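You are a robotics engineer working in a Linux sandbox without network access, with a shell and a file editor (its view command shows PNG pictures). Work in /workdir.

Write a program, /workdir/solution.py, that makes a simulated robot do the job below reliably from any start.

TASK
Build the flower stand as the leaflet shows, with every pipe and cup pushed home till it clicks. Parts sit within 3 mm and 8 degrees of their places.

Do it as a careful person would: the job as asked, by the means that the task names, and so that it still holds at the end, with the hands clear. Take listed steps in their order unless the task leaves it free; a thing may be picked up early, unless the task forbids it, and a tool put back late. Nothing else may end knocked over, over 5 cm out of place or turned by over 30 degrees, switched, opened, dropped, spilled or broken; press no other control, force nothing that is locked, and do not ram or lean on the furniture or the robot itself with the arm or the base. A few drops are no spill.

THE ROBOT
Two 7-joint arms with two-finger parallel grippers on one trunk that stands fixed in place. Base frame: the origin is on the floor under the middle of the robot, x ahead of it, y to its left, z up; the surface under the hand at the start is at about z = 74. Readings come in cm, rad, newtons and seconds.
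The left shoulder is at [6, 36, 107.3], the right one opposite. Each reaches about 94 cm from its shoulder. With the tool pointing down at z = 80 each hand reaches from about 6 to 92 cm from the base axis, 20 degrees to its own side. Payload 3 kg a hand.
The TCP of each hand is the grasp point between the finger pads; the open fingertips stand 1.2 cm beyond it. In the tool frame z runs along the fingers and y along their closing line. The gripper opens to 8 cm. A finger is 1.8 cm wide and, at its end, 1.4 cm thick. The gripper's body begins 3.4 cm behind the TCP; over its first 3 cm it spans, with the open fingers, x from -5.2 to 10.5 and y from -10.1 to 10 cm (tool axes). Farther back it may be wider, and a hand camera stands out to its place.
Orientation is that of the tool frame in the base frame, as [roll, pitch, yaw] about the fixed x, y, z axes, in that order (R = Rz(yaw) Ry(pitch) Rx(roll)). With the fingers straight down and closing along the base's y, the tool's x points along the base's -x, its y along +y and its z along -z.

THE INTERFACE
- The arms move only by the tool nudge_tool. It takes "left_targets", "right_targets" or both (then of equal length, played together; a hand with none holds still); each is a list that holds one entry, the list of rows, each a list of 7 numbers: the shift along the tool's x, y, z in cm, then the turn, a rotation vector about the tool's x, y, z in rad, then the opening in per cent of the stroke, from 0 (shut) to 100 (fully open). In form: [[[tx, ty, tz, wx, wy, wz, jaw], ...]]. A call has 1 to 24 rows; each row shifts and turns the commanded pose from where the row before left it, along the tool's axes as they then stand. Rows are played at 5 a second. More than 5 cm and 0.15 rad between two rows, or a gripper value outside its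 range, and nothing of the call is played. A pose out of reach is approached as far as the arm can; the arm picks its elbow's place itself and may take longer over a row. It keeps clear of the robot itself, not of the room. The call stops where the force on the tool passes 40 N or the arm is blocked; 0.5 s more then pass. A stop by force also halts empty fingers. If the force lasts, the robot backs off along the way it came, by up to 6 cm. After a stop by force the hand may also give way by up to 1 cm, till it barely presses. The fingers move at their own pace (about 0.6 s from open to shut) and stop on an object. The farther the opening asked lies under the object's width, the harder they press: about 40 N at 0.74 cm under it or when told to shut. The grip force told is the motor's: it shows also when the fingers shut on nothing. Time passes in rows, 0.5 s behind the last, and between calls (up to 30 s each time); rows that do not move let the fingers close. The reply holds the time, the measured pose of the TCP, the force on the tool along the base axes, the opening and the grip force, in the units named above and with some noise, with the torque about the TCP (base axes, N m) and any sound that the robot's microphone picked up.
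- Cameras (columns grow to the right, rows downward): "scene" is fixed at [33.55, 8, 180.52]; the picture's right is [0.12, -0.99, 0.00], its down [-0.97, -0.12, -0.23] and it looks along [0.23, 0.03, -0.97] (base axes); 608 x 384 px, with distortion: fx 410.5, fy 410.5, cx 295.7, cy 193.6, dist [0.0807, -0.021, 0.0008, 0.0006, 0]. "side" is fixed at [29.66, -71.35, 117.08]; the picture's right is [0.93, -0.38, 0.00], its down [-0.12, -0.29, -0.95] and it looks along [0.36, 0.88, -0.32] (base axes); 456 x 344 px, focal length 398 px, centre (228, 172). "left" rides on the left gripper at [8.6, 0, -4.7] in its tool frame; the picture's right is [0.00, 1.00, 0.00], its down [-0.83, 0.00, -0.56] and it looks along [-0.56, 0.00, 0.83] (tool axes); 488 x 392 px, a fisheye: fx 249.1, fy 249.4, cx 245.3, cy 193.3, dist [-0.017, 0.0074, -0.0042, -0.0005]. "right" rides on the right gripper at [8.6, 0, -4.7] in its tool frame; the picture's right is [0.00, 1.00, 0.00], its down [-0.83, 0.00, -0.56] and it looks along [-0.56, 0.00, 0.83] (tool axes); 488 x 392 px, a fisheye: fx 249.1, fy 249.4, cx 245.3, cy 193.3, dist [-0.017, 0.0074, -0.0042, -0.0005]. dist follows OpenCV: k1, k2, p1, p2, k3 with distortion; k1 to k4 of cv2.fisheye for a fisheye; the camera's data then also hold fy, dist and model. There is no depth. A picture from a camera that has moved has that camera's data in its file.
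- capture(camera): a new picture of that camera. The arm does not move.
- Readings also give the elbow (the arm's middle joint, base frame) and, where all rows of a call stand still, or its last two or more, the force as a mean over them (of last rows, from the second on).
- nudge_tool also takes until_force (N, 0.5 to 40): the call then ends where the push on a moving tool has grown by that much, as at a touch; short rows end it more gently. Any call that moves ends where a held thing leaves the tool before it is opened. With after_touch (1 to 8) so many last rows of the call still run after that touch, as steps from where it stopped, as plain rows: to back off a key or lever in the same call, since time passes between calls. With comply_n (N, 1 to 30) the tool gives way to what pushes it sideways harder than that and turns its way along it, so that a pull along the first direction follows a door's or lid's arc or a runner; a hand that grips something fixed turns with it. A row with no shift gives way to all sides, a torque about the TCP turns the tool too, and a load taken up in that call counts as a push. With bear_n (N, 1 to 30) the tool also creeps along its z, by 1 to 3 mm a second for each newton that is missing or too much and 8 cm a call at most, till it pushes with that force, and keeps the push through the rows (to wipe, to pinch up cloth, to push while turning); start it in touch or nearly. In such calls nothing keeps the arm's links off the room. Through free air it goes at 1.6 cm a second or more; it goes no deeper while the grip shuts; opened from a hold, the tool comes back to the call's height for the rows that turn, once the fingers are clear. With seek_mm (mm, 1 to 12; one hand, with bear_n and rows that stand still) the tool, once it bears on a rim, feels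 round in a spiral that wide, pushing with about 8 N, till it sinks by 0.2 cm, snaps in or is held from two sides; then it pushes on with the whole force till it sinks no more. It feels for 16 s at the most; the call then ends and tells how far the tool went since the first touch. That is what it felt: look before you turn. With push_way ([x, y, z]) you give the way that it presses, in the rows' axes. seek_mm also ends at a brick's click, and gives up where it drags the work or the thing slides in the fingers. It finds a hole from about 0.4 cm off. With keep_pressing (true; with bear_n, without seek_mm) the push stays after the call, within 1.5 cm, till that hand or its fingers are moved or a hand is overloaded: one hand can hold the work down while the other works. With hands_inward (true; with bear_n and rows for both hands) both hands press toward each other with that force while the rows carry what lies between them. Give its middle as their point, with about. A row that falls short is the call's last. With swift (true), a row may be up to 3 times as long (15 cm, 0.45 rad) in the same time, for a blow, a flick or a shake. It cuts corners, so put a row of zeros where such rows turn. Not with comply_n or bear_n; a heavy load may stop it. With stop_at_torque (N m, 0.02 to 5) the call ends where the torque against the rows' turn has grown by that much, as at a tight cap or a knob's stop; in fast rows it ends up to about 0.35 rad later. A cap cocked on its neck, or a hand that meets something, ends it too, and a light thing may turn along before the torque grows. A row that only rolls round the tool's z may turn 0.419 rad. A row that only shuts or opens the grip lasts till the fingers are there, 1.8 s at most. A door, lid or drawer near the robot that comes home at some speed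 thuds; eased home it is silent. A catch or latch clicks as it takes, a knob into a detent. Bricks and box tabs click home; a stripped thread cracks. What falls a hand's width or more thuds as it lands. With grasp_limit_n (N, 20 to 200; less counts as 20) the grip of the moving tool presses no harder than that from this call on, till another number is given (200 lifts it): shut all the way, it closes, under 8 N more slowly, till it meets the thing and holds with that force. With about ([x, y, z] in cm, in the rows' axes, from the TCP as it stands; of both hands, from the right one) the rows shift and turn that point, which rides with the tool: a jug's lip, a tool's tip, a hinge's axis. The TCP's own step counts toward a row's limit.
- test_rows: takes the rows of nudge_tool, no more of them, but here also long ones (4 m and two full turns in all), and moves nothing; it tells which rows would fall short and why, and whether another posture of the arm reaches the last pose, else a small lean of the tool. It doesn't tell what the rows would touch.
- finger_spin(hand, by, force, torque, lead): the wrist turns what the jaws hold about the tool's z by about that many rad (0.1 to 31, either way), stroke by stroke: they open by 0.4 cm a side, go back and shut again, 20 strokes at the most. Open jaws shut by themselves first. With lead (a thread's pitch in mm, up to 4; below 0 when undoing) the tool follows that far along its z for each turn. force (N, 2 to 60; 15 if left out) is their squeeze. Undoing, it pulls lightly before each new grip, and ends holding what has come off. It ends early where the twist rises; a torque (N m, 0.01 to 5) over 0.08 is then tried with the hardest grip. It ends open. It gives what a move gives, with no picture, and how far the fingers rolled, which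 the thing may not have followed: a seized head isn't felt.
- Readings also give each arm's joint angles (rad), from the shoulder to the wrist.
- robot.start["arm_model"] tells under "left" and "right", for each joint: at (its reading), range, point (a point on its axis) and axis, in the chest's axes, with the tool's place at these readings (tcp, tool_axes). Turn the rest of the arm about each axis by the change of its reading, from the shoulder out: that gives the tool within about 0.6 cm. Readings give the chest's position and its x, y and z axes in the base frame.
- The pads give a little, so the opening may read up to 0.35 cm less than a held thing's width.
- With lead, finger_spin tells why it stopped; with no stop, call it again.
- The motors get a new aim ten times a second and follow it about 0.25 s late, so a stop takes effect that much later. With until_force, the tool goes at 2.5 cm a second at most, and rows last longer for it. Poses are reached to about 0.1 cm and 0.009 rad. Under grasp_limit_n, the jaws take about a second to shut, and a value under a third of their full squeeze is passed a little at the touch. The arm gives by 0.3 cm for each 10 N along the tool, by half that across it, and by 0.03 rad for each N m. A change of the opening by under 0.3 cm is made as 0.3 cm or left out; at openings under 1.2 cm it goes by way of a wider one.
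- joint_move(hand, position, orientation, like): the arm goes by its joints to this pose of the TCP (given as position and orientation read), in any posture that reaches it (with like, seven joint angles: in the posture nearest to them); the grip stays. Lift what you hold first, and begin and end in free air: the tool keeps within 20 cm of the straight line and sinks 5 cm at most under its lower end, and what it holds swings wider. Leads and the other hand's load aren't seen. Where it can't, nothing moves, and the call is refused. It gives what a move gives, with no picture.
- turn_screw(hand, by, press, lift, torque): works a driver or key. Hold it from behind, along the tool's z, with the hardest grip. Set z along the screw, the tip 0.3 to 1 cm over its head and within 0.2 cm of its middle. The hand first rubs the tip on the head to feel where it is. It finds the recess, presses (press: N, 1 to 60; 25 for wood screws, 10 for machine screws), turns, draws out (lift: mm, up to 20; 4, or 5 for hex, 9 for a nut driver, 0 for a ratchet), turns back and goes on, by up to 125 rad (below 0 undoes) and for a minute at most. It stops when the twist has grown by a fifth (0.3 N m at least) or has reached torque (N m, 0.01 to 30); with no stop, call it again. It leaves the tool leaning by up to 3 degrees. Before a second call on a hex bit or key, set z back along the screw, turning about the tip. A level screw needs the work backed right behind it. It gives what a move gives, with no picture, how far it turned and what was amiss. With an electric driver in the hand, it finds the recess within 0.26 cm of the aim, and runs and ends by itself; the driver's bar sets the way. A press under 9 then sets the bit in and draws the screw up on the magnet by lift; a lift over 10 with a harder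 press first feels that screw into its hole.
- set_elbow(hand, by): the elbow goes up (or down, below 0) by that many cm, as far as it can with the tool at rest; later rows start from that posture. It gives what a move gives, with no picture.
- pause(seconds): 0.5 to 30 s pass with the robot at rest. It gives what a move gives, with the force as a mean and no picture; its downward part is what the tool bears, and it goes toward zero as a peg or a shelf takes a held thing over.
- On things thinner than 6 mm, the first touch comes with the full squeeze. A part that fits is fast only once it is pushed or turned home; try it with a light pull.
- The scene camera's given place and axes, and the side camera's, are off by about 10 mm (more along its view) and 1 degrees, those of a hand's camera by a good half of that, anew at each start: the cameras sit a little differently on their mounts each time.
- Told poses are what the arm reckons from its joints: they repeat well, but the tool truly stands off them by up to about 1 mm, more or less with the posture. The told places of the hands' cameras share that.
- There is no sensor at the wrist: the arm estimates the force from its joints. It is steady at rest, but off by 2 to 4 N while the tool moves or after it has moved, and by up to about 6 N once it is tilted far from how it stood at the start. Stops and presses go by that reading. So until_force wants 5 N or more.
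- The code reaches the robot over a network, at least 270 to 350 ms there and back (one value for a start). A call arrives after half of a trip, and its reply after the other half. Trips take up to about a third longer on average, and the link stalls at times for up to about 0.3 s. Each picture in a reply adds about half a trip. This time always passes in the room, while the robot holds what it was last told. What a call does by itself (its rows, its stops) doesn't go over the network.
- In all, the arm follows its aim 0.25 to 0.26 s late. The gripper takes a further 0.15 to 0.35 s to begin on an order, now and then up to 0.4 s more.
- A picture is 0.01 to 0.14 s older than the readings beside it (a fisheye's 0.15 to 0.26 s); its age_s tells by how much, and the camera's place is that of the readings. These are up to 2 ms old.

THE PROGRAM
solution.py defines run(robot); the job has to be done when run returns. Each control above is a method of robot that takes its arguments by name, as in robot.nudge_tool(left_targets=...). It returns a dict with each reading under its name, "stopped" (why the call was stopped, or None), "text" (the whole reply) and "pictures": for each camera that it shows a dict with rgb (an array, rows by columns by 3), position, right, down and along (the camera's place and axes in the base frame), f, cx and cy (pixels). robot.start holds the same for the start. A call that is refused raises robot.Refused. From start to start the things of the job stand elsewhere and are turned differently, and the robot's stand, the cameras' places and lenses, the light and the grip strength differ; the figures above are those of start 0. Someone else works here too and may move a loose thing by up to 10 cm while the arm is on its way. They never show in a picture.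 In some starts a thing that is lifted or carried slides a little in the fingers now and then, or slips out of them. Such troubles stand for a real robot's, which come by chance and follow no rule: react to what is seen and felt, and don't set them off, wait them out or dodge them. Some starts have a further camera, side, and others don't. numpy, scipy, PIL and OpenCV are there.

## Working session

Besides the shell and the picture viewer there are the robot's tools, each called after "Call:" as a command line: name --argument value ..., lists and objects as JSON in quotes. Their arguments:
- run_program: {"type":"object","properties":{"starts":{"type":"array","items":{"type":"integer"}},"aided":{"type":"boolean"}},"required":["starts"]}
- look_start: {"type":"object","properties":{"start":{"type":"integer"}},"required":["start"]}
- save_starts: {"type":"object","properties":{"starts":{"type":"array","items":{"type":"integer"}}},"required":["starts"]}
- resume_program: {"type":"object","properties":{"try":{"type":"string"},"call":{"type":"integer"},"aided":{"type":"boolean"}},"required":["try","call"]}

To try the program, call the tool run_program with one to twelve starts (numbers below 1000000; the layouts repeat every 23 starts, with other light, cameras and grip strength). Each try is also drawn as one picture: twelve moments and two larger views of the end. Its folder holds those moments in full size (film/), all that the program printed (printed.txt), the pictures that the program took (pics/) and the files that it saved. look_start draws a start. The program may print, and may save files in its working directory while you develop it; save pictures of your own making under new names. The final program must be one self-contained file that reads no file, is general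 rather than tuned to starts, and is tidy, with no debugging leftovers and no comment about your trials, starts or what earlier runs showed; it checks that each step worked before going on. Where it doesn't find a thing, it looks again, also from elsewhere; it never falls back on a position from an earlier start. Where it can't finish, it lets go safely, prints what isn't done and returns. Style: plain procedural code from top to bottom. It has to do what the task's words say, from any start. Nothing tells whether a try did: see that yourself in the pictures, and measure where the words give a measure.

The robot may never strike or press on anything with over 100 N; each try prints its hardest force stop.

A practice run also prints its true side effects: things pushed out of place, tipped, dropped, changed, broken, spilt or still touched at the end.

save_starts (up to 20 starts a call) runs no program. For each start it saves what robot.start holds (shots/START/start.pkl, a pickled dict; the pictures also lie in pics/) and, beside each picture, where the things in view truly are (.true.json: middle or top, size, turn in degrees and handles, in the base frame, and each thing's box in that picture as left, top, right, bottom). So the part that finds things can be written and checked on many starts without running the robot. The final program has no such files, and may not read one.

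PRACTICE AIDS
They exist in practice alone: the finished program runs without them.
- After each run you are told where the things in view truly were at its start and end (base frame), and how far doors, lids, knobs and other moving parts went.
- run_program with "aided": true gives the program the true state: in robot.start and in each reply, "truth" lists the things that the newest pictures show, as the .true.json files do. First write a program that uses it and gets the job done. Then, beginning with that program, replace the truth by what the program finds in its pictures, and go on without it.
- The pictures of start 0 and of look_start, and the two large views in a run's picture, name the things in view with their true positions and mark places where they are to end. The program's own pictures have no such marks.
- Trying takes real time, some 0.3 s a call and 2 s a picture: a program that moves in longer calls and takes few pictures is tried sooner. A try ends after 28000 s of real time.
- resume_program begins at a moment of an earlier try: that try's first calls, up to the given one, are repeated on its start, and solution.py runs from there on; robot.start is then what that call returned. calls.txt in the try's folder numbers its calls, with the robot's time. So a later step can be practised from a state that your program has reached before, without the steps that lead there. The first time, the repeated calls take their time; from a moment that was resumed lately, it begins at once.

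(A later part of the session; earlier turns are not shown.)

```bash
cd /workdir; cat dev/p8_job.py
```

```text
# ---------------------------------------------------------------- the job

SEARCH_ORDER = ["block", "hub"] + LEGS + ["wide cup", "narrow cup", "ring", "upright", "fork", "long riser", "short riser"]
UNCLICKED = []
TAKEN_AT = {}
SUSPECTED = set()
STANDING, RAISED = TABLE + 2.6, 0.6
PROBES = [(0, 0), (-0.22, 0), (0.22, 0), (-0.45, 0), (0.45, 0), (0, 0.2), (0, -0.2),
          (-0.25, 0.3), (-0.25, -0.3), (0.25, 0.3), (0.25, -0.3)]
SLIDING = [0.4, 0.4, 0.02, 0.05, 0.05, 2]
MOST_SETBACKS = 12
MOST_STEPS = 90


def body_of(name):
    """The names of the things that move as one with this one."""
    return list(BUILT) if name == "hub" else [name]


def top_of_stand():
    return skin_of(BUILT)[:, 2].max() if "hub" in POSES else TABLE


def first_look(robot):
    """Finds the board, and how the cameras sit on their mounts."""
    views = [make_view(hand, robot.start["pictures"][hand], robot.start) for hand in HANDS if hand in robot.start["pictures"]]
    for x, y in ((64, 22), (52, 28), (74, 18)):
        views += [look_at(robot, hand, np.array([x, side * y, TABLE]), 46) for hand, side in (("right", -1), ("left", 1))]
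        if find_board(views):
            return views
    del POSES["board"]
    require(False, "the work board is not in sight")


def find_again(name, views):
    """Fits a thing near its last known pose. Tells how believable it is there."""
    names = body_of(name)
    close, single = best_views(names, views), name in PARTS and len(names) == 1
    fit([(names, [0.5, 0.5, 0.2, 4, 4, 6] if single else [0.5, 0.5, 0.2, 0.3, 0.3, 3])], close, [4, 3, 2, 2])
    return worth_of(names, close)


def poses_at_seat(name, last):
    """Where a part that was last at this pose may have stayed on the stand: in its seat, or caught askew at the mouth."""
    seat, depth = seat_of(name), JOINTS[kind_of(name)][2]
    seat = frame(align(last[:3, 2], seat[:3, 2]) @ last[:3, :3], seat[:3, 3])
    leans = [np.eye(4)] + [frame(turn(way, 18), (depth - 0.7) * Z) for way in around(1, 1)]
    return [seat @ lean @ frame(turn(Z, spin)) for spin in ((0, -20, 20, -40, 40) if name == "fork" else [0]) for lean in leans]


def in_seat(name):
    """A part's pose when it is set straight and home in its seat, turned as it is."""
    seat, pose = seat_of(name), placed(name)
    return frame(align(pose[:3, 2], seat[:3, 2]) @ pose[:3, :3], seat[:3, 3])


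def is_seated(name):
    seat, pose = seat_of(name), placed(name)
    off = carry(inverse(seat), pose[:3, 3])
    return math.hypot(*off[:2]) < 0.45 and -0.6 < off[2] < (0.6 if name == "ring" else 1.6) and angle(pose[:3, 2], seat[:3, 2]) < 7


def count_in(name):
    """Takes a seated part as a part of the stand. It stays due till it has clicked. The hub's x axis marks its next free socket."""
    BUILT.extend([name] * (name not in BUILT))
    UNCLICKED[:] = [] if STATE["clicks"] or name == "ring" else [name]
    STATE["clicks"] = 0
    if name in LEGS and not UNCLICKED:
        POSES["hub"] = POSES["hub"] @ frame(turn(Z, -90))


def find_things(views):
    """Checks every thing at its last known pose, and searches for those that are not plainly there."""
    if UNCLICKED:
        BUILT.remove(UNCLICKED.pop())
    due, names = unfinished()[0], [name for name in SEARCH_ORDER if name == "hub" or name not in BUILT]
    worths = {name: find_again(name, views) if name in POSES else 0 for name in names}
    note("again", *["%s %.2f" % item for item in worths.items()])  # DEV
    unsure = {name: {part: POSES.pop(part) for part in body_of(name) if part in POSES} for name in names if worths[name] < 0.5}
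    space = edge_layers(views, POSES["board"][:2, 3] - [27, 70], POSES["board"][:2, 3] + [33, 60]) if unsure else None
    for name, before in unsure.items():
        POSES.update(before)
        hunches = poses_at_seat(name, before.get(name, np.eye(4))) if name == due and SITE and "hub" in POSES else []
        worth = locate(body_of(name), views, space, [0.9] if name == "block" else (0.2, 0.9, 2.5), hunches)
        note("found", name, worth, carry(POSES[name], middle_of(name)), angle(POSES[name][:3, 2], Z))  # DEV
        lasting = before and (name == "block" or len(before) > 1)
        if worth < max(worths[name] + 0.1, 0.4 if lasting else 0.3):
            POSES.update(before)
            if worths[name] < 0.3 and not lasting:
                print("I do not see the %s." % name)
                del POSES[name]
    if due in POSES and "hub" in POSES and is_seated(due):
        count_in(due)


def survey(robot):
    """Looks over the table from twelve places, other ones after each setback, and finds every thing that lies there."""
    first = "block" not in POSES
    earlier, views = first_look(robot) if first else [], []
    jitter = np.append(RANDOM.uniform(-4, 4, 2), 0) * (STATE["setbacks"] > 0)
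    for hand, lanes in (("right", (-8, -26, -45)), ("left", (38, 20, 3))):
        park(robot, other(hand))
        for x, y in zip((-10, 8, 8, -10, -10, 8), np.repeat(lanes, 2)):
            views.append(look_at(robot, hand, POSES["board"][:3, 3] + [x, y, 0] + jitter, 31 + max(0, top_of_stand() - 92)))
    if first:
        calibrate(earlier + views, ["board"], [8, 6, 4, 3, 2, 2])
    if "leaflet" not in POSES:
        find_leaflet(earlier + views)
    find_things(views)
    if first:
        calibrate(views, [name for name in POSES if name != "leaflet"], [3, 2, 2, 2])
    if "rest" not in POSES and any(leg in POSES for leg in LEGS):
        find_rest(views)
    find_bare_table(views)
    require("block" in POSES and "hub" in POSES, "the hub or the block is not in sight")
    if not SITE:
        choose_site()


def level_stand(views):
    """A stand that seems about level on the board, or just over it in a hand, is level, with its parts in their seats."""
    hub, holder = placed("hub"), tool(HELD["hub"]) if "hub" in HELD else np.eye(4)
    levelling = shifted(turned_about(hub[:3, 3], align(hub[:3, 2], Z)), Z * (STANDING + RAISED * ("hub" in HELD) - hub[2, 3]))
    if near(hub, levelling @ hub, 0.8, 5):
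        for name in BUILT:
            POSES[name] = inverse(holder) @ (levelling @ placed(name) if name in ["hub"] + LEGS else in_seat(name))
        fit([(BUILT, SLIDING)], views, [4, 3, 2, 2])


def confirm(names, views):
    """Fits a resting thing, and the loose things round it, to close pictures, which must bear them out."""
    name = names[0]
    middle = carry(placed(name), middle_of(name))
    if name in loose_parts() or names == ["hub"]:
        share = track(names, views, [0.5, 0.5, 0.2, 4, 4, 6], look_alikes(name, views, 6) + ROLLED)
        gap = floor_gaps(names).min()
        if gap < 0.6:
            POSES[name] = shifted(POSES[name], -Z * max(gap, -0.5))
            fit([(names, [0.3, 0.3, 0.05, 2, 2, 3])], views, [4, 3, 2, 2])
    else:
        share = track(names, views, [0.5, 0.5, 0.15, 0.6, 0.6, 3], ROLLED if name == "hub" else ())
    if name == "hub":
        level_stand(views)
    note("confirm", name, share, carry(placed(name), middle_of(name)) - middle)  # DEV
    if share < 0.32:
        DOUBTED.append((kind_of(name), middle))
    require(share >= 0.32, "the %s is not where it was" % name)
    tree = cKDTree(carry(placed(name), shape_of(name)["skin"]))
    for part in loose_parts() if len(views) == 1 else []:
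        if part != name and tree.query(skin_of([part])[::10])[0].min() < 12 and support([part], views)[1] > 60:
            share = track([part], views, [0.2, 0.2, 0.1, 1, 1, 2], ROLLED[:8])
            note("neighbour", part, share)  # DEV
            if share < 0.25 and part not in SUSPECTED:
                SUSPECTED.add(part)
                require(False, "the %s is not where it was" % part)


def take_hold(hand, names):
    for name in names:
        POSES[name], HELD[name] = inverse(tool(hand)) @ POSES[name], hand


def hover_over(robot, plan, names, opening):
    """Brings the hand over a thing, set as planned, and checks the thing's place from there."""
    hand = plan["hand"]
    park(robot, other(hand))
    JAWS[hand] = opening
    travel(robot, hand, shifted(placed(names[0]) @ plan["grip"], HOVER * Z))
    views = [look(robot, hand)]
    confirm(names, views)
    return views


def pick(robot, plan, names):
    """Grips a thing as planned. Returns False, with nothing touched, if a closer look calls for another plan."""
    hand, grip, name = plan["hand"], plan["grip"], names[0]
    note("pick", name, hand, plan["cost"], (placed(name) @ grip)[:3, 3], angle((placed(name) @ grip)[:3, 2], -Z), (plan["goal"] @ grip)[:3, 3], angle((plan["goal"] @ grip)[:3, 2], -Z))  # DEV
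    views = hover_over(robot, plan, names, plan["opening"])
    goal = placed(name) @ grip
    room = pose_costs(hand, goal[None], JAWS[hand], obstacles(), [0 * Z] + sweep(HOVER * Z), -0.05)[0][0]
    if np.isinf(room) or not near(shifted(goal, HOVER * Z), tool(hand), 2.5, 12):
        return False
    touched = play(robot, hand, rows_through(hand, [shifted(goal, 4 * Z), goal], 0.5, 0.04) + still(hand), 12)
    require(not touched, "the fingers met something beside the %s" % name)
    views.append(look(robot, hand))
    confirm(names, views)
    goal, (share, length) = placed(name) @ grip, support(names, views[-1:])
    note("pick correction", name, carry(inverse(tool(hand)), goal[:3, 3]))  # DEV
    require(near(goal, tool(hand), 1.0, 12) and (share > 0.24 or length < 60), "the %s has moved" % name)
    if math.dist(goal[:3, 3], tool(hand)[:3, 3]) > 0.08:
        move(robot, hand, frame(tool(hand)[:3, :3], goal[:3, 3]), 0.3)
    set_jaws(robot, hand, 0)
    width = STATE[hand + "_gripper_width"] + 0.08
    if name == "fork" and name not in BUILT and 2.1 < width < 2.9 and (width > 2.5) != (plan["width"] > 2.5):
        other_arm = frame(turn(Z, 180))
        POSES[name], plan["goal"], plan["width"] = POSES[name] @ other_arm, plan["goal"] @ other_arm, width
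        note("other arm", width)  # DEV
    require(width > 1.1 and abs(width - plan["width"]) < 0.8, "the fingers missed the %s" % name)
    if name in HELD:
        POSES[name] = placed(name)
    take_hold(hand, names)
    return True


def lift(robot, hand, height=HOVER):
    move(robot, hand, shifted(tool(hand), height * Z))


def carry_to(robot, hand, goal):
    """Lifts what the hand has just gripped and takes it to the goal, noting the way back."""
    TAKEN_AT[hand] = tool(hand)
    play(robot, hand, rows_through(hand, way_up(hand), 1.5, 0.06) + still(hand))
    travel(robot, hand, goal)


def check_hold(hand, name, view):
    """Measures how a part lies in the fingers."""
    require(STATE[hand + "_gripper_width"] > 1.0, "the %s has slipped from the fingers" % name)
    before = POSES[name]  # DEV
    for _ in range(4):
        believed = POSES[name]
        share = track(body_of(name), [view], [0.3, 0.08, 0.3, 2, 6, 2], SLID)
        if angle(believed[:3, 2], POSES[name][:3, 2]) < 1.5:
            break
    note("hold", name, share, (inverse(before) @ POSES[name])[:3, 3], np.degrees(rotvec(POSES[name][:3, :3] @ before[:3, :3].T)))  # DEV
    require(share > 0.3, "the %s has shifted in the fingers" % name)


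def push_on(hand, way, free):
    return float((np.array(free) - STATE[hand + "_ft_force"]) @ way)


def advance(robot, hand, way, distance, step, until_force):
    """Goes along a line till the force has grown by so much. Tells whether it has."""
    return play(robot, hand, rows_through(hand, [shifted(tool(hand), distance * way)], step, 1), until_force)


def ease_off(robot, hand, way, free):
    for _ in range(3):
        if push_on(hand, way, free) > 5:
            move(robot, hand, shifted(tool(hand), -0.04 * push_on(hand, way, free) * way), 0.3)


def release(hand):
    TAKEN_AT.pop(hand, None)
    for name in load_of(hand):
        POSES[name] = placed(name)
        del HELD[name]


def let_go(robot, hand, opening):
    release(hand)
    set_jaws(robot, hand, opening)
    lift(robot, hand)


def put_down(robot, plan, name):
    hand = plan["hand"]
    carry_to(robot, hand, shifted(plan["goal"] @ inverse(POSES[name]), HOVER * Z))
    check_hold(hand, name, look(robot, hand))
    touched = move(robot, hand, shifted(plan["goal"] @ inverse(POSES[name]), 0.6 * Z), 0.5, 10)
    require(not touched or (placed(name) - plan["goal"])[2, 3] < 1.5, "the %s met something on its way down" % name)
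    require(touched or advance(robot, hand, -Z, 1.4, 0.12, 5), "nothing bears the %s" % name)
    let_go(robot, hand, plan["opening"])


def sight_seat(hand, name, views):
    """Measures the held part and the part that is to take it in the same pictures."""
    parent = JOINTS[kind_of(name)][0]
    check_hold(hand, name, views[-1])
    before = seat_of(name)  # DEV
    if support(BUILT, views)[1] > 40:
        share = track(BUILT, views, [0.3, 0.3, 0.3, 3, 3, 3] if "hub" in HELD else [0.4, 0.4, 0.12, 0.3, 0.3, 1.5], ROLLED[:8])
        level_stand(views)
        if parent != "hub":
            fit([([parent], [0.1, 0.1, 0.02, 0.2, 0.2, 0.7])], views, [3, 2, 2, 2])
        note("seat", name, share, support([parent], views), seat_of(name)[:3, 3], seat_of(name)[:3, 3] - before[:3, 3])  # DEV
        require(share > 0.22, "the stand is not where it was")


def push_home(robot, hand, name, free):
    """Pushes a part that is in its socket, harder each time, till it clicks."""
    way = -seat_of(name)[:3, 2]
    for force in (22, 28, 34):
        if not STATE["clicks"]:
            advance(robot, hand, way, 2.2, 0.1, max(5, force - push_on(hand, way, free)))
            note("push", name, push_on(hand, way, free), STATE["clicks"])  # DEV
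    ease_off(robot, hand, way, free)


def leave_in_seat(robot, plan, name):
    """Lets go of a part in its seat, from now on a part of the stand."""
    let_go(robot, plan["hand"], plan["opening"])
    POSES[name] = in_seat(name)
    if "hub" in HELD:
        take_hold(HELD["hub"], [name])
    count_in(name)


def insert(robot, plan, name):
    """Brings the held part to its seat, feels it in, pushes it home and lets go."""
    hand, depth, spin = plan["hand"], JOINTS[kind_of(name)][2], inverse(seat_of(name)) @ plan["goal"]

    def tool_at(out, aside=0 * X):
        return seat_of(name) @ frame(p=out * Z + aside) @ spin @ inverse(POSES[name])

    def still_out():
        return carry(inverse(seat_of(name)), placed(name)[:3, 3])[2]

    def aim(out, aside, step):
        room = pose_costs(hand, tool_at(0)[None], STATE[hand + "_gripper_width"], obstacles([name]), least=-0.1)[0][0]
        require(np.isfinite(room), "the %s lies badly in the fingers" % name)
        require(not move(robot, hand, tool_at(out, aside), step, 10), "the %s met something on its way in" % name)

    carry_to(robot, hand, shifted(tool_at(depth + 1), 4 * Z))
    views = [look(robot, hand)]
    sight_seat(hand, name, views)
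    aim(depth + 1, 0 * X, 0.5)
    STATE["clicks"], enough = 0, 0.55 if name == "fork" else 1.15
    to_camera = unit(carry(inverse(seat_of(name)), carry(tool(hand), MOUNTS[hand][:3, 3])) * [1, 1, 0])
    for aside in np.array(PROBES) @ [to_camera, np.cross(Z, to_camera)]:
        sight_seat(hand, name, views + [look(robot, hand)])
        aim(depth + 0.5, aside, 0.3)
        note("aim", name, carry(inverse(seat_of(name)), placed(name)[:3, 3]), angle(placed(name)[:3, 2], seat_of(name)[:3, 2]))  # DEV
        free = STATE[hand + "_ft_force"]
        for out, step in [(depth - 0.6, 0.11)] + [(out, 0.2) for out in np.arange(0.15, depth - 1, 3.0)[::-1]]:
            if play(robot, hand, rows_through(hand, [tool_at(out, aside)], step, 1), 7):
                break
        if name == "fork":
            check_hold(hand, name, look(robot, hand))
        note("probe", name, carry(inverse(seat_of(name)), placed(name)[:3, 3]), STATE[hand + "_ft_force"], free)  # DEV
        if still_out() < enough:
            break
        move(robot, hand, shifted(tool(hand), (depth + 1.2 - still_out()) * seat_of(name)[:3, 2]), 0.5)
    require(still_out() < enough, "the %s does not go in" % name)
    del TAKEN_AT[hand]
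    if name == "ring":
        advance(robot, hand, -Z, 1.5, 0.12, 6)
    elif name != "fork":
        push_home(robot, hand, name, free)
    leave_in_seat(robot, plan, name)


def press(robot, name):
    """Takes a part that stands loose in its socket anew, the fork by its middle and lined up with the legs, and pushes it home."""
    hold, bracing, pose = "fork collar" if name == "fork" else kind_of(name), "right" if name in LEGS else None, placed(name)
    plan = cheapest(best_plan(hand, name, picks_of(hand, hold, pose, obstacles(arm=bracing)), [pose], obstacles([name], bracing), [])
                    for hand in HANDS if hand != bracing)
    require(plan, "the %s cannot be taken in its socket" % name)
    hand = plan["hand"]
    if pick(robot, plan, [name]):
        pose, free = placed(name), STATE[hand + "_ft_force"]
        bar = pose[:3, 0] @ placed("hub")[:3, :3]
        askew = (math.degrees(math.atan2(bar[1], bar[0])) + 45) % 90 - 45
        note("askew", askew)  # DEV
        if name == "fork" and abs(askew) > 0.8:
            move(robot, hand, pose @ frame(turn(Z, -askew)) @ inverse(POSES[name]), 0.3)
        push_home(robot, hand, name, free)
        leave_in_seat(robot, plan, name)
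        require(not UNCLICKED, "the %s did not click" % name)


def shove(robot, plan, name):
    """Pushes a part a little way with shut fingers, then looks where it has come to lie."""
    hand = plan["hand"]
    hover_over(robot, plan, [name], 4.0)
    set_jaws(robot, hand, 0)
    start = POSES[name] @ plan["grip"]
    if play(robot, hand, rows_through(hand, [shifted(start, 4 * Z), shifted(start, -0.1 * Z)], 0.3, 0.04), 6):
        lift(robot, hand, 0.12)
    advance(robot, hand, plan["way"], plan["distance"] + 0.4, 0.2, 12)
    lift(robot, hand)
    survey(robot)


def slide_stand(robot, plan):
    """Draws the stand along the board, then looks how everything lies."""
    hand = plan["hand"]
    if pick(robot, plan, body_of("hub")):
        play(robot, hand, rows_through(hand, [step @ tool(hand) for step in plan["way"]], 0.3, 0.03) + still(hand), 15)
        let_go(robot, hand, plan["opening"])
        survey(robot)


def put_aside(robot, names):
    """Moves one of these parts, or else what hems it in, to where it is in no one's way and easy to take."""
    tree = cKDTree(skin_of(names))
    others = [name for name in loose_parts() + (BUILT if len(BUILT) == 1 else []) if name not in names]
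    gaps = {name: tree.query(skin_of([name])[::5])[0].min() for name in others}
    for name in names + sorted((name for name in others if gaps[name] < 5), key=gaps.get):
        plan = plan_parking(name, [] if name in names else names)
        if plan:
            print("Putting the %s aside." % name)
            if pick(robot, plan, [name]):
                put_down(robot, plan, name)
            return
    plan = plan_shove(names[0])
    if plan:
        print("Pushing the %s into the open." % names[0])
        shove(robot, plan, names[0])
    else:
        plan = plan_sliding(names[0])
        require(plan, "the %s cannot be taken" % names[0])
        print("Sliding the stand away from the %s." % names[0])
        slide_stand(robot, plan)


def turn_to_site():
    """How many degrees the hub has to turn for its next socket to face the left hand."""
    now, wanted = placed("hub")[:3, 0], SITE["pose"][:3, 0]
    return math.degrees(math.atan2(np.cross(now, wanted)[2], now @ wanted))


def bring_hub(robot):
    """Sets the hub, with whatever is built on it, down at the site."""
    goals = [SITE["pose"] @ frame(turn(Z, spin)) for spin in ((0, -90, 90, 180) if len(BUILT) == 1 else (0, -45, -90))]
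    plan = cheapest(best_plan(hand, "hub", picks_of(hand, "hub", POSES["hub"], obstacles()), goals, obstacles(BUILT), sweep(HOVER * Z))
                    for hand in HANDS)
    if plan is None:
        require(len(BUILT) == 1, "the stand cannot be brought back")
        put_aside(robot, ["hub"])
    elif pick(robot, plan, body_of("hub")):
        put_down(robot, plan, "hub")


def fit_leg(robot, name):
    """The right hand turns the next free socket toward the left hand and backs the hub while that one pushes a leg in."""
    if len(BUILT) == 1:
        POSES["hub"] = POSES["hub"] @ frame(turn(Z, 90 * round(turn_to_site() / 90)))
    brace = best_plan("right", "hub", picks_of("right", "hub side", POSES["hub"], obstacles()), [shifted(SITE["pose"], RAISED * Z)],
                      obstacles(BUILT), sweep(HOVER * Z))
    require(brace, "the hub cannot be held")
    if not pick(robot, brace, body_of("hub")):
        return
    start, degrees = shifted(placed("hub"), RAISED * Z), turn_to_site()
    way = [frame(turn(Z, degrees * t) @ start[:3, :3], start[:3, 3] + t * (SITE["pose"] - start)[:3, 3] * [1, 1, 0])
           for t in np.linspace(0, 1, 20)]
    play(robot, "right", rows_through("right", [pose @ inverse(POSES["hub"]) for pose in way], 0.6, 0.08) + still("right"))
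    if name in UNCLICKED:
        press(robot, name)
    else:
        plan = plan_fitting(name)
        require(plan, "the left hand cannot bring a leg to the hub")
        if pick(robot, plan, [name]):
            insert(robot, plan, name)
    move(robot, "right", shifted(tool("right"), Z * (start[2, 3] - RAISED - placed("hub")[2, 3])), 0.2)
    let_go(robot, "right", brace["opening"])


def next_step(robot):
    """Does the next thing that the leaflet asks for, or the next thing needed to make room for it."""
    name = unfinished()[0]
    require(name in POSES, "the %s is not in sight" % name)
    if name in LEGS:
        blocking = [part for part in loose_parts() if in_the_way(part)]
        if blocking:
            put_aside(robot, sorted(blocking, key=lambda part: -skin_of([part])[:, 2].max()))
        elif math.dist(POSES["hub"][:3, 3], SITE["pose"][:3, 3]) > 2.5 or len(BUILT) > 1 and not -20 < turn_to_site() < 110:
            bring_hub(robot)
        elif not UNCLICKED and np.isinf(could_fit(name, POSES[name])):
            put_aside(robot, [name])
        else:
            fit_leg(robot, name)
    elif UNCLICKED:
        press(robot, name)
    else:
        plan = plan_fitting(name)
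        if plan is None:
            put_aside(robot, [name])
        elif pick(robot, plan, [name]):
            insert(robot, plan, name)


def free_hands(robot):
    """Puts what a hand still holds back where it came from, or else straight down, and lifts the hands clear."""
    for hand in HANDS:
        if load_of(hand):
            play(robot, hand, still(hand) * 3)
        if STATE[hand + "_gripper_width"] < 1.0:
            release(hand)
        elif hand in TAKEN_AT:
            goal = shifted(TAKEN_AT.pop(hand), HOVER * Z)
            lift(robot, hand, 3)
            travel(robot, hand, goal)
        if load_of(hand):
            advance(robot, hand, -Z, tool(hand)[2, 3] - TABLE, 0.25, 6)
        if tool(hand)[2, 3] < 100 or load_of(hand):
            let_go(robot, hand, max(JAWS[hand], STATE[hand + "_gripper_width"] + (1.0 if JAWS[hand] == 0 else 0)))


def unfinished():
    return UNCLICKED + [name for name in PARTS if name not in BUILT]


def run(robot):
    """Builds step by step. After a setback it frees the hands and surveys the table anew; it always ends with the hands clear."""
    read_arms(robot.start)
    STATE.update(robot.start, clicks=0, setbacks=0)
    lost = True
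    for step in itertools.count():
        try:
            if lost and STATE["setbacks"]:
                free_hands(robot)
            if not unfinished() or STATE["setbacks"] > MOST_SETBACKS or step > MOST_STEPS:
                for hand in HANDS:
                    park(robot, hand)
                break
            if lost:
                survey(robot)
                lost = False
            else:
                next_step(robot)
        except Exception as trouble:
            type(trouble) is RuntimeError or print(traceback.format_exc()[-700:])  # DEV
            print("Setback: %s." % trouble)
            STATE["setbacks"] += 1
            lost = True
            if STATE["setbacks"] > MOST_SETBACKS + 3:
                break
    print("Not done: %s." % ", ".join(unfinished()) if unfinished() else "The flower stand is built.")
```

```bash
cd /workdir; cat dev/p6_plan.py
```

```text
# ---------------------------------------------------------------- planning grips and ways

STATE = {}
BUILT = ["hub"]
SITE = {}
HOVER = 7.0
PAD = 0.35
SWEEP = 13.7
WELL_INSIDE = 9.0

FINGER_BALLS = np.array([(x, y, 1.02, 0.2) for x in (-0.68, 0.68) for y in (0.2, 1.22)]
                        + [(x, 0.72, z, 0.72) for x in (-0.25, 0.25) for z in (0.5, -0.3)]
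                        + [(0, 1.35, -1.3, 1.1), (0, 1.5, -2.4, 1.25)])
PALM_BALLS = np.array([(0, y, -5.3, 2.0) for y in np.linspace(-8.4, 8.4, 9)] + [(0, y, -7.5, 2.8) for y in np.linspace(-7.8, 7.8, 6)]
                      + [(x, y, -4.6, 1.1) for x in (-0.8, 0.8) for y in (-9.2, -5.2, -3.2, 3.2, 5.2, 9.2)]
                      + [(x, y, -4.1, 0.7) for x in (-1.1, 1.1) for y in (-1.2, 0, 1.2)]
                      + [(-4.4, y, z, 0.9) for y in (-0.8, 0.8) for z in (-5.1, -6.3, -7.5)]
                      + [(9.2, 0, -6.4, 1.9), (7.2, 0, -7.1, 0.9), (5.7, 0, -7.7, 0.9), (4.2, 0, -8.3, 0.9)]
                      + [(0, 0, -12, 4.8), (0, 0, -16, 5.0), (0, 0, -21, 6.0), (4.7, 4.7, -13.3, 2.8), (4.7, -4.7, -13.3, 2.8)])

# Round stretches by which a part can be held: origin, axis, and for each place on it (height, radius, cost).
HOLDS = {
    "hub": [((0, 0, 0), Z, [(3.0, 1.35, 0)])],
    "hub side": [((0, 0, 0), -X, [(2.7, 1.35, 0)])],
    "stand": [((0, 0, 0), axis, [(7.3, 1.0, 0), (8.9, 1.0, 0.3)]) for axis in (X, Y, -X, -Y)],
    "leg": [((0, 0, 0), Z, [(7.1, 1.0, 0), (5.5, 1.0, 0.6)])],
    "upright": [((0, 0, 0), Z, [(8.2, 1.35, 0), (4.8, 1.0, 0.5), (1.5, 1.0, 1.5)])],
    "long riser": [((0, 0, 0), Z, [(8.7, 1.35, 0), (5.2, 1.0, 0.5), (1.5, 1.0, 1.5)])],
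    "short riser": [((0, 0, 0), Z, [(5.5, 1.15, 0), (2.2, 0.8, 1.0)])],
    "ring": [((0, 0, 0), Z, [(1.45, 2.9, 0), (1.7, 2.9, 0.3)])],
    "ring aside": [((0, 0, 0), Z, [(1.2, 2.9, 0), (1.5, 2.9, 0.2)])],
    "fork": [((5.5, 0, 0), Z, [(6.9, 1.35, 0)]), ((-5.5, 0, 0), Z, [(6.9, 1.15, 0.2)])],
    "fork collar": [((0, 0, 0), Z, [(3.2, 1.3, 0), (3.6, 1.3, 0.3)])],
    "wide cup": [((0, 0, 0), Z, [(4.5, 2.6, 0), (1.0, 1.0, 2.0)])],
    "narrow cup": [((0, 0, 0), Z, [(4.5, 2.0, 0), (1.0, 0.8, 2.0)])],
}
SLANTS = {"ring": (39, 43, 47, 51), "ring aside": (45, 60, 75, 90), "hub side": (12, 20), "fork collar": (70, 80, 90)}
BRACES = np.array([frame(down(0, -slant), -2.7 * X) for slant in SLANTS["hub side"]])


def tool(hand):
    return tool_pose(STATE, hand)


def joints(hand):
    return np.array(STATE[hand + "_joint angles"])


def other(hand):
    return HANDS[hand == "left"]


def load_of(hand):
    return [name for name in HELD if HELD[name] == hand]


def placed(name):
    return tool(HELD[name]) @ POSES[name] if name in HELD else POSES[name]


def loose_parts():
    return [name for name in PARTS if name in POSES and name not in BUILT and name not in HELD]


def hand_balls(poses, widths, load=()):
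    """Balls (x, y, z, radius) that cover the gripper at each of many poses, and what it carries."""
    fingers = FINGER_BALLS + np.broadcast_to(widths, len(poses))[:, None, None] * [0, 0.5, 0, 0]
    rigid = np.vstack([PALM_BALLS] + [table_of(skin_of([name])[::13], [0.3]) for name in load])
    balls = np.concatenate([fingers, fingers * [1, -1, 1, 1], np.tile(rigid, (len(poses), 1, 1))], 1)
    balls[..., :3] = balls[..., :3] @ poses[:, :3, :3].transpose(0, 2, 1) + poses[:, None, :3, 3]
    return balls


def arm_balls(hand, q):
    points = forward(hand, q)[1]
    shoulder, elbow, wrist = points[:, 1], points[:, 3], points[:, 4]
    centres = [(shoulder + elbow) / 2] + [elbow + (wrist - elbow) * share for share in np.linspace(0, 1, 6)]
    return np.concatenate([np.stack(centres, 1), np.full((len(q), len(centres), 1), 8.0)], 2)


def obstacles(without=(), arm=None, poses=None):
    """The surfaces of the parts, and of one of the arms as it stands or at other tool poses, as a tree of points."""
    points = [np.zeros((1, 3))]
    points += [carry(placed(name), shape_of(name)["skin"]) for name in PARTS if name in POSES and name not in without]
    if arm:
        poses, q = (tool(arm)[None], joints(arm)[None]) if poses is None else (poses, solve_joints(arm, poses)[0])
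        balls = np.vstack([*hand_balls(poses, STATE[arm + "_gripper_width"]), *arm_balls(arm, q)])
        points += [balls[:, :3] + balls[:, 3:] * unit(np.array(way)) for way in itertools.product((-1, 0, 1), repeat=3)]
    return cKDTree(np.vstack(points))


def clearance(balls, tree, slabs=FIXTURES):
    centres = balls[..., :3]
    return (np.minimum(tree.query(centres, distance_upper_bound=12)[0], slab_gap(centres, slabs)) - balls[..., 3]).min(-1)


def pose_costs(hand, poses, widths, tree, offsets=(0 * Z,), least=0.12):
    """How awkward each tool pose is, also when shifted by the offsets; infinite out of reach or too near anything."""
    gap, widths = np.full(len(poses), 9.0), np.broadcast_to(widths, len(poses))
    for offset in offsets:
        live = gap > least
        gap[live] = np.minimum(gap[live], clearance(hand_balls(poses[live], widths[live]) + [*offset, 0], tree))
    costs, q, live = np.full(len(poses), np.inf), np.zeros((len(poses), 7)), np.flatnonzero(gap > least)
    if len(live):
        q[live], reached = solve_joints(hand, poses[live])
        moved = poses[live].copy()
        moved[:, :3, 3] += offsets[-1]
        far, reached_too = solve_joints(hand, moved, q[live])
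        room = np.minimum(joint_room(hand, q[live]), joint_room(hand, far))
        bend = np.minimum(q[live, 3], far[:, 3])
        free = reached & reached_too & (room > 0.12) & (bend > 0.6) & (clearance(arm_balls(hand, q[live]), tree) > 1)
        cost = (4 * np.maximum(0.55 - room, 0) + 3 * np.maximum(1.05 - bend, 0) + 0.3 * np.maximum(np.abs(q[live, 4]) - 0.6, 0)
                + 2 * np.maximum(least + 0.35 - gap[live], 0) + 0.2 * np.maximum(least + 2 - gap[live], 0))
        costs[live[free]] = cost[free]
    return costs, q


def grips_of(hold, pose):
    """The ways to hold a part at this pose from above: tool poses in the part's frame, its width, the opening and a cost for each."""
    rows, flips = [], (-1,) if hold == "hub side" else (1, -1)
    for origin, axis, places in HOLDS[hold]:
        up = pose[2, :3] - pose[2, :3] @ axis * axis
        first = unit(up) if np.linalg.norm(up) > 0.5 else np.roll(axis, 1)
        for swing, slant in itertools.product(range(0, 360, 15), np.radians(SLANTS.get(hold, range(-90, 91, 15)))):
            out = turn(axis, swing) @ first
            z, x = -math.sin(slant) * axis - math.cos(slant) * out, math.sin(slant) * out - math.cos(slant) * axis
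            y = np.cross(z, x)
            if z @ pose[2, :3] > -0.55 or abs(y @ pose[2, :3]) > 0.35 or hold == "fork" and abs(y[0]) < 0.85:
                continue
            for (height, radius, cost), flip, proud, spare in itertools.product(places, flips, (0, 0.3, 0.6), (0.7, 0.3)):
                G = frame(np.column_stack([flip * x, flip * y, z]), origin + height * axis + proud * out - PAD * z)
                askew = 2 * abs(y @ pose[2, :3]) + 0.25 * (flip < 0) + 0.3 * (1 + z @ pose[2, :3])
                rows.append((G, 2 * radius, 2 * (radius + spare), cost + proud ** 2 + 1.5 * (0.7 - spare) + askew))
    return [np.array(column) for column in zip(*rows)]


def sweep(*stops):
    """Offsets at short steps along a way that begins with no offset."""
    stops = [0 * Z, *stops]
    return [a + (b - a) * t for a, b in zip(stops, stops[1:]) for t in np.linspace(0, 1, 2 + int(math.dist(a, b) / 2))[1:]]


def picks_of(hand, hold, pose, tree):
    """The grips that this hand can take on a part at this pose."""
    grips = grips_of(hold, pose)
    if not grips:
        return None
    poses, widths, openings, costs = grips
    more, q = pose_costs(hand, pose @ poses, openings, tree, [0 * Z] + sweep(HOVER * Z))
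    free = np.isfinite(more)
    costs = costs + more + RANDOM.uniform(0, 0.15 * min(STATE["setbacks"], 4), len(costs))
    return dict(grip=poses[free], width=widths[free], opening=openings[free], cost=costs[free], q=q[free]) if free.any() else None


def best_plan(hand, name, picks, goals, tree, offsets, tries=6):
    """The cheapest pair of a pick and a goal for the part that this hand can bring together and leave again, or None."""
    if picks is None:
        return None
    goals, own = np.asarray(goals), cKDTree(shape_of(name)["skin"])
    which, goal = np.indices((len(picks["grip"]), len(goals))).reshape(2, -1)
    poses = goals[goal] @ picks["grip"][which]
    lean = 1 + poses[:, 2, 2]
    guess = np.where(lean < 0.55, picks["cost"][which] + 2 * lean ** 2 + 2 * np.abs(poses[:, 2, 1]), np.inf)
    order = np.argsort(guess)[:np.isfinite(guess).sum()]
    figures = np.round(table_of(poses[order, :3].reshape(-1, 12), picks["opening"][which[order], None]), 2)
    marks = figures @ np.sqrt(np.arange(2, 15) * math.pi)
    order, best = order[np.sort(np.unique(marks, return_index=True)[1])], None
    for batch in [order[i:i + 300] for i in range(0, len(order), 300)][:tries]:
        if best and guess[batch[0]] > best["cost"]:
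            break
        batch = batch[clearance(hand_balls(poses[batch], picks["width"][which[batch]]), tree) > 0.2]
        for rise in (1, 2.5, 4.5, HOVER):
            balls = hand_balls(picks["grip"][which[batch]], picks["opening"][which[batch]])
            gaps = own.query(balls[..., :3] + rise * goals[goal[batch], None, 2, :3], distance_upper_bound=7)[0] - balls[..., 3]
            batch = batch[gaps.min(1) > 0.12]
        more, q = pose_costs(hand, poses[batch], picks["opening"][which[batch]], tree, [0 * Z] + offsets)
        costs = guess[batch] + more + 0.12 * np.abs(q - picks["q"][which[batch]]).max(1)
        if len(batch) and costs.min() < (best["cost"] if best else np.inf):
            i = batch[costs.argmin()]
            best = dict({key: picks[key][which[i]] for key in picks}, hand=hand, goal=goals[goal[i]], cost=costs.min())
    return best


def cheapest(plans):
    return min(filter(None, plans), key=lambda plan: plan["cost"], default=None)


def short_of_inside(points):
    """How much nearer to the table's front edge, which runs along the board's, points lie than is safe for a loose part."""
    return np.maximum(WELL_INSIDE - SHAPES["board"]["half"][0] - carry(inverse(POSES["board"]), points)[..., 0], 0)


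def way_up(hand):
    """Tool poses that lift a load off its place: from near the table's edge slantwise in over the table, where there is room."""
    start, load = tool(hand), load_of(hand)
    inward = POSES["board"][:3, 0] * short_of_inside(carry(placed(load[0]), middle_of(load[0])))
    tree = obstacles(load, other(hand))
    for straight, share in itertools.product((1.2, 2.4, 3.6), (1, 0.6)) if np.linalg.norm(inward) > 4 else ():
        way = np.array([shifted(start, straight * Z + t * (share * inward + (HOVER - straight) * Z)) for t in np.linspace(0, 1, 10)])
        q, reached = solve_joints(hand, way, joints(hand))
        gaps = clearance(hand_balls(way, STATE[hand + "_gripper_width"], load), tree)
        if reached.all() and joint_room(hand, q).min() > 0.12 and q[:, 3].min() > 0.6 and (gaps > np.linspace(0.3, 1.5, 10)).all():
            return [way[0], way[-1]]
    return [shifted(start, HOVER * Z)]


def find_way(hand, goal, q_goal, width):
    """Tool poses along clear ways to the goal, best first: straight out, across with the joints turning evenly, straight in."""
    load, start = load_of(hand), tool(hand)
    tree, tight = obstacles(load, other(hand)), []

    def gaps(poses, q):
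        return np.minimum(clearance(hand_balls(poses, width, load), tree), clearance(arm_balls(hand, q), tree))

    def shortfall(poses, q):
        """How far a stretch falls short of a comfortable clearance; infinite if it is too close."""
        gone, gap = np.linalg.norm(poses[:, :3, 3] - np.array([start, goal])[:, None, :3, 3], axis=2), gaps(poses, q)
        if (gap < np.minimum((ends - 0.4 + 0.03 * gone).min(0), 0.5)).any():
            return np.inf
        return (np.minimum((ends - 0.3 + 0.25 * gone).min(0), 3.0) - gap).max()

    def exits(pose, q):
        """Straight stretches that lead away from a pose: each as its cost, its shortfall, its poses and the last posture."""
        palm = carry(pose, -8 * Z)
        off_stand = palm - placed("hub")[:3, 3] if "hub" in POSES else 0 * X
        aside = [unit(way * [1, 1, 0]) for way in (ARMS[hand]["points"][0] - palm, off_stand)]
        found = [(0, -1, [pose], q)]
        for way, extra in zip([Z, -pose[:3, 2], unit(aside[0] + 0.7 * Z), unit(aside[1] + 0.7 * Z)], (0, 6, 8, 8)):
            poses, posture, worst = [pose], q, -1
            for length in range(2, 38, 2):
                poses = poses + [shifted(pose, length * way)]
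                (posture,), (reached,) = solve_joints(hand, poses[-1][None], posture)
                worst = max(worst, shortfall(poses[-1][None], posture[None])) if reached else np.inf
                if np.isinf(worst):
                    break
                if length in ((4, 8, 14, 20, 28, 36) if extra == 0 else (8, 16, 26)):
                    found.append((length + extra, worst, poses, posture))
        return found

    def across(a, b, drawn_in):
        via = (a + b) / 2 - [0, drawn_in, 0, 0, 0, 0, 0]
        q = np.vstack([np.linspace(c, d, 3 + int(np.abs(c - d).max() / 0.08))[1:] for c, d in ((a, via), (via, b))])
        return forward(hand, q)[0], q

    ends = gaps(np.array([start, goal]), np.array([joints(hand), q_goal]))[:, None]
    direct = across(joints(hand), q_goal, 0)
    if shortfall(*direct) <= 0:
        yield np.array([*direct[0][:-1], goal])
    choices = sorted(itertools.product(exits(start, joints(hand)), exits(goal, q_goal), (0, 0.4)),
                     key=lambda way: way[0][0] + way[1][0] + 50 * way[2] + 15 * max(way[0][1], way[1][1], 0))
    for out, back, drawn_in in choices:
        poses, q = across(out[3], back[3], drawn_in)
        lack, way = shortfall(poses, q), np.array([*out[2][1:], *poses[:-1], *back[2][::-1]])
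        if lack <= max(out[1], back[1], 0):
            yield way
        elif np.isfinite(lack):
            tight.append((lack, way))
    yield from (way for _, way in sorted(tight, key=lambda way: way[0]))


# Where each part goes: the part that takes it, its origin there, and how far it slides on.
JOINTS = {
    "leg": ("hub", (DEPTH, 0, 0), DEPTH), "upright": ("hub", (0, 0, 2.1), DEPTH), "ring": ("upright", (0, 0, -0.75), 10.05),
    "fork": ("upright", (0, 0, 7.5), DEPTH),
    "long riser": ("fork", (5.5, 0, 6.2), DEPTH), "short riser": ("fork", (-5.5, 0, 6.2), DEPTH),
    "wide cup": ("long riser", (0, 0, 8.0), DEPTH), "narrow cup": ("short riser", (0, 0, 4.8), DEPTH),
}


def seat_of(name):
    parent, spot, _ = JOINTS[kind_of(name)]
    hub, base = placed("hub"), placed(parent)
    return frame(align(hub[:3, 2], base[:3, 2]) @ hub[:3, :3] @ turn(Y, 90 * (name in LEGS)), carry(base, spot))


def plan_fitting(name):
    """The best way to take a part from where it lies straight to its seat, with that seat in the camera's view, or None."""
    seat, depth, plans = seat_of(name), JOINTS[kind_of(name)][2], []
    goals = [seat @ frame(turn(Z, spin)) for spin in range(0, 360, 90 if name == "fork" else 15)]
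    way_out = (depth + 1) * seat[:3, 2]
    bracing = ("right", None if "hub" in HELD else POSES["hub"] @ BRACES) if name in LEGS else ()
    for hand in ["left"] if name in LEGS else HANDS:
        picks = picks_of(hand, kind_of(name), POSES[name], obstacles([], *bracing))
        if picks:
            cameras = picks["grip"] @ MOUNTS[hand]
            sight = unit(-Z - cameras[:, :3, 3])
            central, grazing = (sight * cameras[:, :3, 2]).sum(1), -sight[:, 2] * (name != "ring")
            picks["cost"] += np.where(central > 0.77, 2 * ramp(central, 0.88, 0.77) + 2 * ramp(grazing, 0.9, 0.98), np.inf)
        plans.append(best_plan(hand, name, picks, goals, obstacles([name], *bracing), sweep(way_out, way_out + 4 * Z)))
    return cheapest(plans)


def could_fit(name, pose):
    """What fitting a part from this pose would cost once its turn has come; infinite if it cannot be done."""
    known = dict(POSES)
    for part in [part for part in loose_parts() if in_the_way(part)] + (BUILT[1:] if name in LEGS else []):
        del POSES[part]
    if name in LEGS or len(BUILT) <= len(LEGS):
        POSES["hub"] = SITE["pose"]
    for part in PARTS[len(LEGS) + 1:PARTS.index(name)]:
        if part not in BUILT:
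            POSES[part] = seat_of(part)
    POSES[name] = pose
    plan = plan_fitting(name)
    POSES.update(known)
    for part in set(POSES) - set(known):
        del POSES[part]
    return plan["cost"] if plan else np.inf


def in_the_way(name, site=None):
    """Whether a part lies where the legs are fed in and swung round."""
    local = carry(inverse(SITE["pose"] if site is None else site), skin_of([name]))
    return bool((np.hypot(local[:, 0], local[:, 1]) < SWEEP + 1.3 + 3 * (local[:, 2] > 1.8)).any()
                or (np.hypot(local[:, 0] - SWEEP, local[:, 1]) < 3.6).any())


def choose_site():
    """The hub's pose on the board for building: room to swing the legs, easy for both arms, and with little to clear away."""
    sites = np.array([frame(turn(Z, feed), carry(POSES["board"], [x, y, 2.15]))
                      for x, y, feed in itertools.product(range(-4, 5, 2), range(-10, 11), range(60, 121, 15))])
    rim = np.vstack([SWEEP * around(SWEEP, 1.5), (SWEEP + 2.8) * X]) - 0.6 * Z
    empty = obstacles(PARTS)
    sites = sites[[slab_gap(carry(site, rim), FIXTURES[1:]).min() > 1.2 for site in sites]]
    require(len(sites), "there is no room on the board")
    costs = (pose_costs("right", sites @ frame(down(0, -16), -2.7 * X), 4, empty, [0 * Z, HOVER * Z])[0]
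             + pose_costs("left", sites @ frame(down(0, 30), 9 * X + 0.5 * Z), 4, empty, [0 * Z, HOVER * Z])[0])
    require(np.isfinite(costs.min()), "the arms cannot meet over the board")
    for i in np.flatnonzero(costs < costs.min() + 2):
        costs[i] += (sum((1.5 if name in LEGS else 0.5) * in_the_way(name, sites[i]) for name in loose_parts())
                     + 0.02 * math.dist(sites[i, :2, 3], POSES["board"][:2, 3]) + 0.3 * abs(sites[i, 0, 0]) - 100)
    SITE["pose"] = sites[costs.argmin()]


def stands_free(name, pose, tree):
    """Whether a part could be left at this pose: on an even surface, apart from other things and from the stand."""
    skin = carry(pose, shape_of(name)["skin"])
    feet = skin[skin[:, 2] < skin[:, 2].min() + 0.25]
    feet = (feet[::len(feet) // 10 + 1, None] + 1.2 * around(1, 1)).reshape(-1, 3)
    skin = skin[::5]
    if feet[0, 2] < TABLE + 0.5:
        cells = np.clip(np.int32((skin[:, :2] - BARE["low"]) / 0.5), 0, np.array(BARE["room"].shape) - 1)
        if BARE["room"][tuple(cells.T)].min() < 2:
            return False
    return (np.abs(slab_gap(feet, holes=True)).max() < 0.4 and slab_gap(skin + 0.5 * Z).min() > 0.3
            and slab_gap(skin, ["rest", "leaflet"]).min() > skin[:, 2].min() - TABLE - 0.1
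            and tree.query(skin, distance_upper_bound=4)[0].min() > 3.2
            and np.linalg.norm(skin[:, :2] - SITE["pose"][:2, 3], axis=1).min() > SWEEP + 4.5)


def picks_aside(name, pose, tree):
    """For each hand that can take a part at this pose at all, its grips."""
    picks = {hand: picks_of(hand, "ring aside" if name == "ring" else kind_of(name), pose, tree) for hand in HANDS}
    return {hand: picks[hand] for hand in HANDS if picks[hand]}


def plan_parking(name, shunned):
    """A way to put a part aside, well away from the shunned parts, so that it can be fitted from there later, or None."""
    pose, tree, picks = POSES[name], obstacles([name]), picks_aside(name, POSES[name], obstacles())
    spots = carry(POSES["board"], [(x, y, 0) for x in np.arange(-21, 16, 3) for y in np.arange(-66, 67, 3)])
    spots[:, 2] = TABLE + 6
    spots[:, 2] -= slab_gap(spots, FIXTURES[:2])
    spots = spots[obstacles([part for part in PARTS if part not in shunned]).query(spots)[0] > 13]
    if name in LEGS:
        spots = spots[carry(inverse(SITE["pose"]), spots)[:, 0] > 0]
    remoteness = np.linalg.norm(spots - SITE["pose"][:3, 3] + 6 * X, axis=1) + 3 * short_of_inside(spots)
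    spots = spots[np.argsort(remoteness + RANDOM.uniform(0, 3 * STATE["setbacks"], len(spots)))]
    rests = [resting(name, lean, roll) for lean, roll, _ in RESTS[kind_of(name)] if lean < 180]
    rests.sort(key=lambda rest: angle(rest[2, :3], pose[2, :3]) if name == "fork"
               else abs(angle(rest[:3, 2], Z) - angle(pose[:3, 2], Z)))
    for rest in rests:
        spins = [math.degrees(math.atan2(pose[2, 1], -pose[2, 0]))] if abs(pose[2, 2]) < 0.7 else range(0, 360, 30)
        if name == "fork" or rest[2, 2] > 0.99:
            spins = [0]
        found = []
        for hand in picks:
            shoulder, tried = ARMS[hand]["points"][0], []
            for spot in spots[np.linalg.norm(spots - shoulder, axis=1) < 86]:
                if len(tried) == 5 or any(math.dist(spot, past) < 7 for past in tried):
                    continue
                goals = [frame(turn(Z, yaw), spot) @ rest for yaw in range(0, 360, 30)]
                goals = [goal for goal in goals if stands_free(name, goal, tree)]
                if len(goals) > 3:
                    tried.append(spot)
                    goals.sort(key=lambda goal: -goal[:2, 2] @ unit(spot - shoulder)[:2])
                    for goal in goals[::2]:
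                        spun = [goal @ frame(turn(Z, spin)) for spin in spins]
                        plan = best_plan(hand, name, picks[hand], spun, tree, sweep(HOVER * Z), 2)
                        if plan:
                            plan["cost"] += math.dist(spot, pose[:3, 3]) / 40 + short_of_inside(spot) / 5
                            plan["cost"] += could_fit(name, goal) if name != "hub" else 0
                            if np.isfinite(plan["cost"]):
                                found.append(plan)
                                break
                    if found and found[-1]["hand"] == hand:
                        break
        if found:
            return cheapest(found)
    return None


def plan_shove(name):
    """Where shut fingers can come down beside a hemmed-in part and push it into the open, or None."""
    pose, skin, others, plans = POSES[name], skin_of([name]), obstacles([name]), []
    board, middle = POSES["board"], carry(pose, middle_of(name))
    centres = [carry(pose, origin + height * axis) for origin, axis, places in HOLDS[kind_of(name)] for height, _, _ in places]
    for azimuth in math.degrees(math.atan2(board[1, 0], board[0, 0])) + np.arange(0, 360, 30):
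        way, after = turn(Z, azimuth) @ X, []
        for distance in (1.8, 3.5, 5.5, 8, 11):
            moved, forward_by = skin[::5] + distance * way, way @ board[:3, 0]
            at_edge = forward_by < -0.1 and carry(inverse(board), middle + distance * way)[0] < 1.5 - SHAPES["board"]["half"][0]
            if at_edge or slab_gap(moved + 0.4 * Z).min() < 0 or others.query(moved)[0].min() < 0.4:
                break
            after = [picks["cost"].min() for picks in picks_aside(name, shifted(pose, 0.8 * distance * way), others).values()]
            if after:
                break
        if not after:
            continue
        starts, costs = [], []
        for centre, high, flip, pitch in itertools.product(centres, (-0.3, 0.1, 0.35, 0.6), (0, 180), (0, -12, 12)):
            behind = ((skin - centre)[np.abs((skin - centre) @ np.cross(Z, way)) < 1.4] @ way).min()
            starts.append(frame(down(azimuth + flip, pitch), centre + (behind - 1.3) * way + (1.22 + high) * Z))
            costs.append(3 * high + abs(pitch) / 15 + distance / 4 + min(after) / 2 + max(-forward_by, 0))
        for hand in HANDS:
            total = (costs + pose_costs(hand, np.array(starts), 0, obstacles(), [0 * Z] + sweep(HOVER * Z), 0.05)[0]
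                     + pose_costs(hand, np.array(starts), 0, others, sweep(distance * way), 0.05)[0])
            if np.isfinite(total.min()):
                grip = inverse(pose) @ starts[total.argmin()]
                plans.append(dict(hand=hand, grip=grip, way=way, distance=distance, cost=total.min()))
    return cheapest(plans)


def plan_sliding(name):
    """How the stand can be slid along the board, just so far that a part beside it can be taken in many more ways, or None."""
    known, hub, board, others = dict(POSES), POSES["hub"], POSES["board"], obstacles(BUILT)

    def choice(tree):
        return sum(len(picks["cost"]) for picks in picks_aside(name, POSES[name], tree).values())

    needed, skin = 3 * choice(obstacles()) + 1, skin_of(BUILT)[::5]
    picks = {hand: picks_of(hand, "stand" if "upright" in BUILT else "hub", hub, obstacles()) for hand in HANDS}
    least = min(0.4, 0.6 * others.query(skin)[0].min())
    moves = itertools.product(range(-8, 9, 2), range(-12, 13, 3), (0, -20, 20, -40, 40)) if choice(others) >= needed else []
    for x, y, spin in sorted(moves, key=lambda by: math.hypot(*by[:2]) + abs(by[2]) / 8):
        way = [shifted(turned_about(hub[:3, 3], turn(Z, t * spin)), t * board[:3, :3] @ [x, y, 0]) for t in np.linspace(0.125, 1, 8)]
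        swept = np.array([carry(step, skin) for step in way])
        on_board = (np.abs(carry(inverse(board), swept[-1])[:, :2]) < SHAPES["board"]["half"][:2] + 0.8).all()
        if on_board and slab_gap(swept, FIXTURES[1:]).min() > 0.8 and others.query(swept, distance_upper_bound=1)[0].min() > least:
            POSES.update({part: way[-2] @ known[part] for part in BUILT})
            freed = choice(obstacles()) >= needed
            POSES.update(known)
            plan = freed and cheapest(best_plan(hand, "hub", picks[hand], [way[-1] @ hub], others, sweep(HOVER * Z)) for hand in HANDS)
            if plan and clearance(hand_balls(way @ hub @ plan["grip"], plan["width"]), others).min() > 0.3:
                return dict(plan, way=way)
    return None
```

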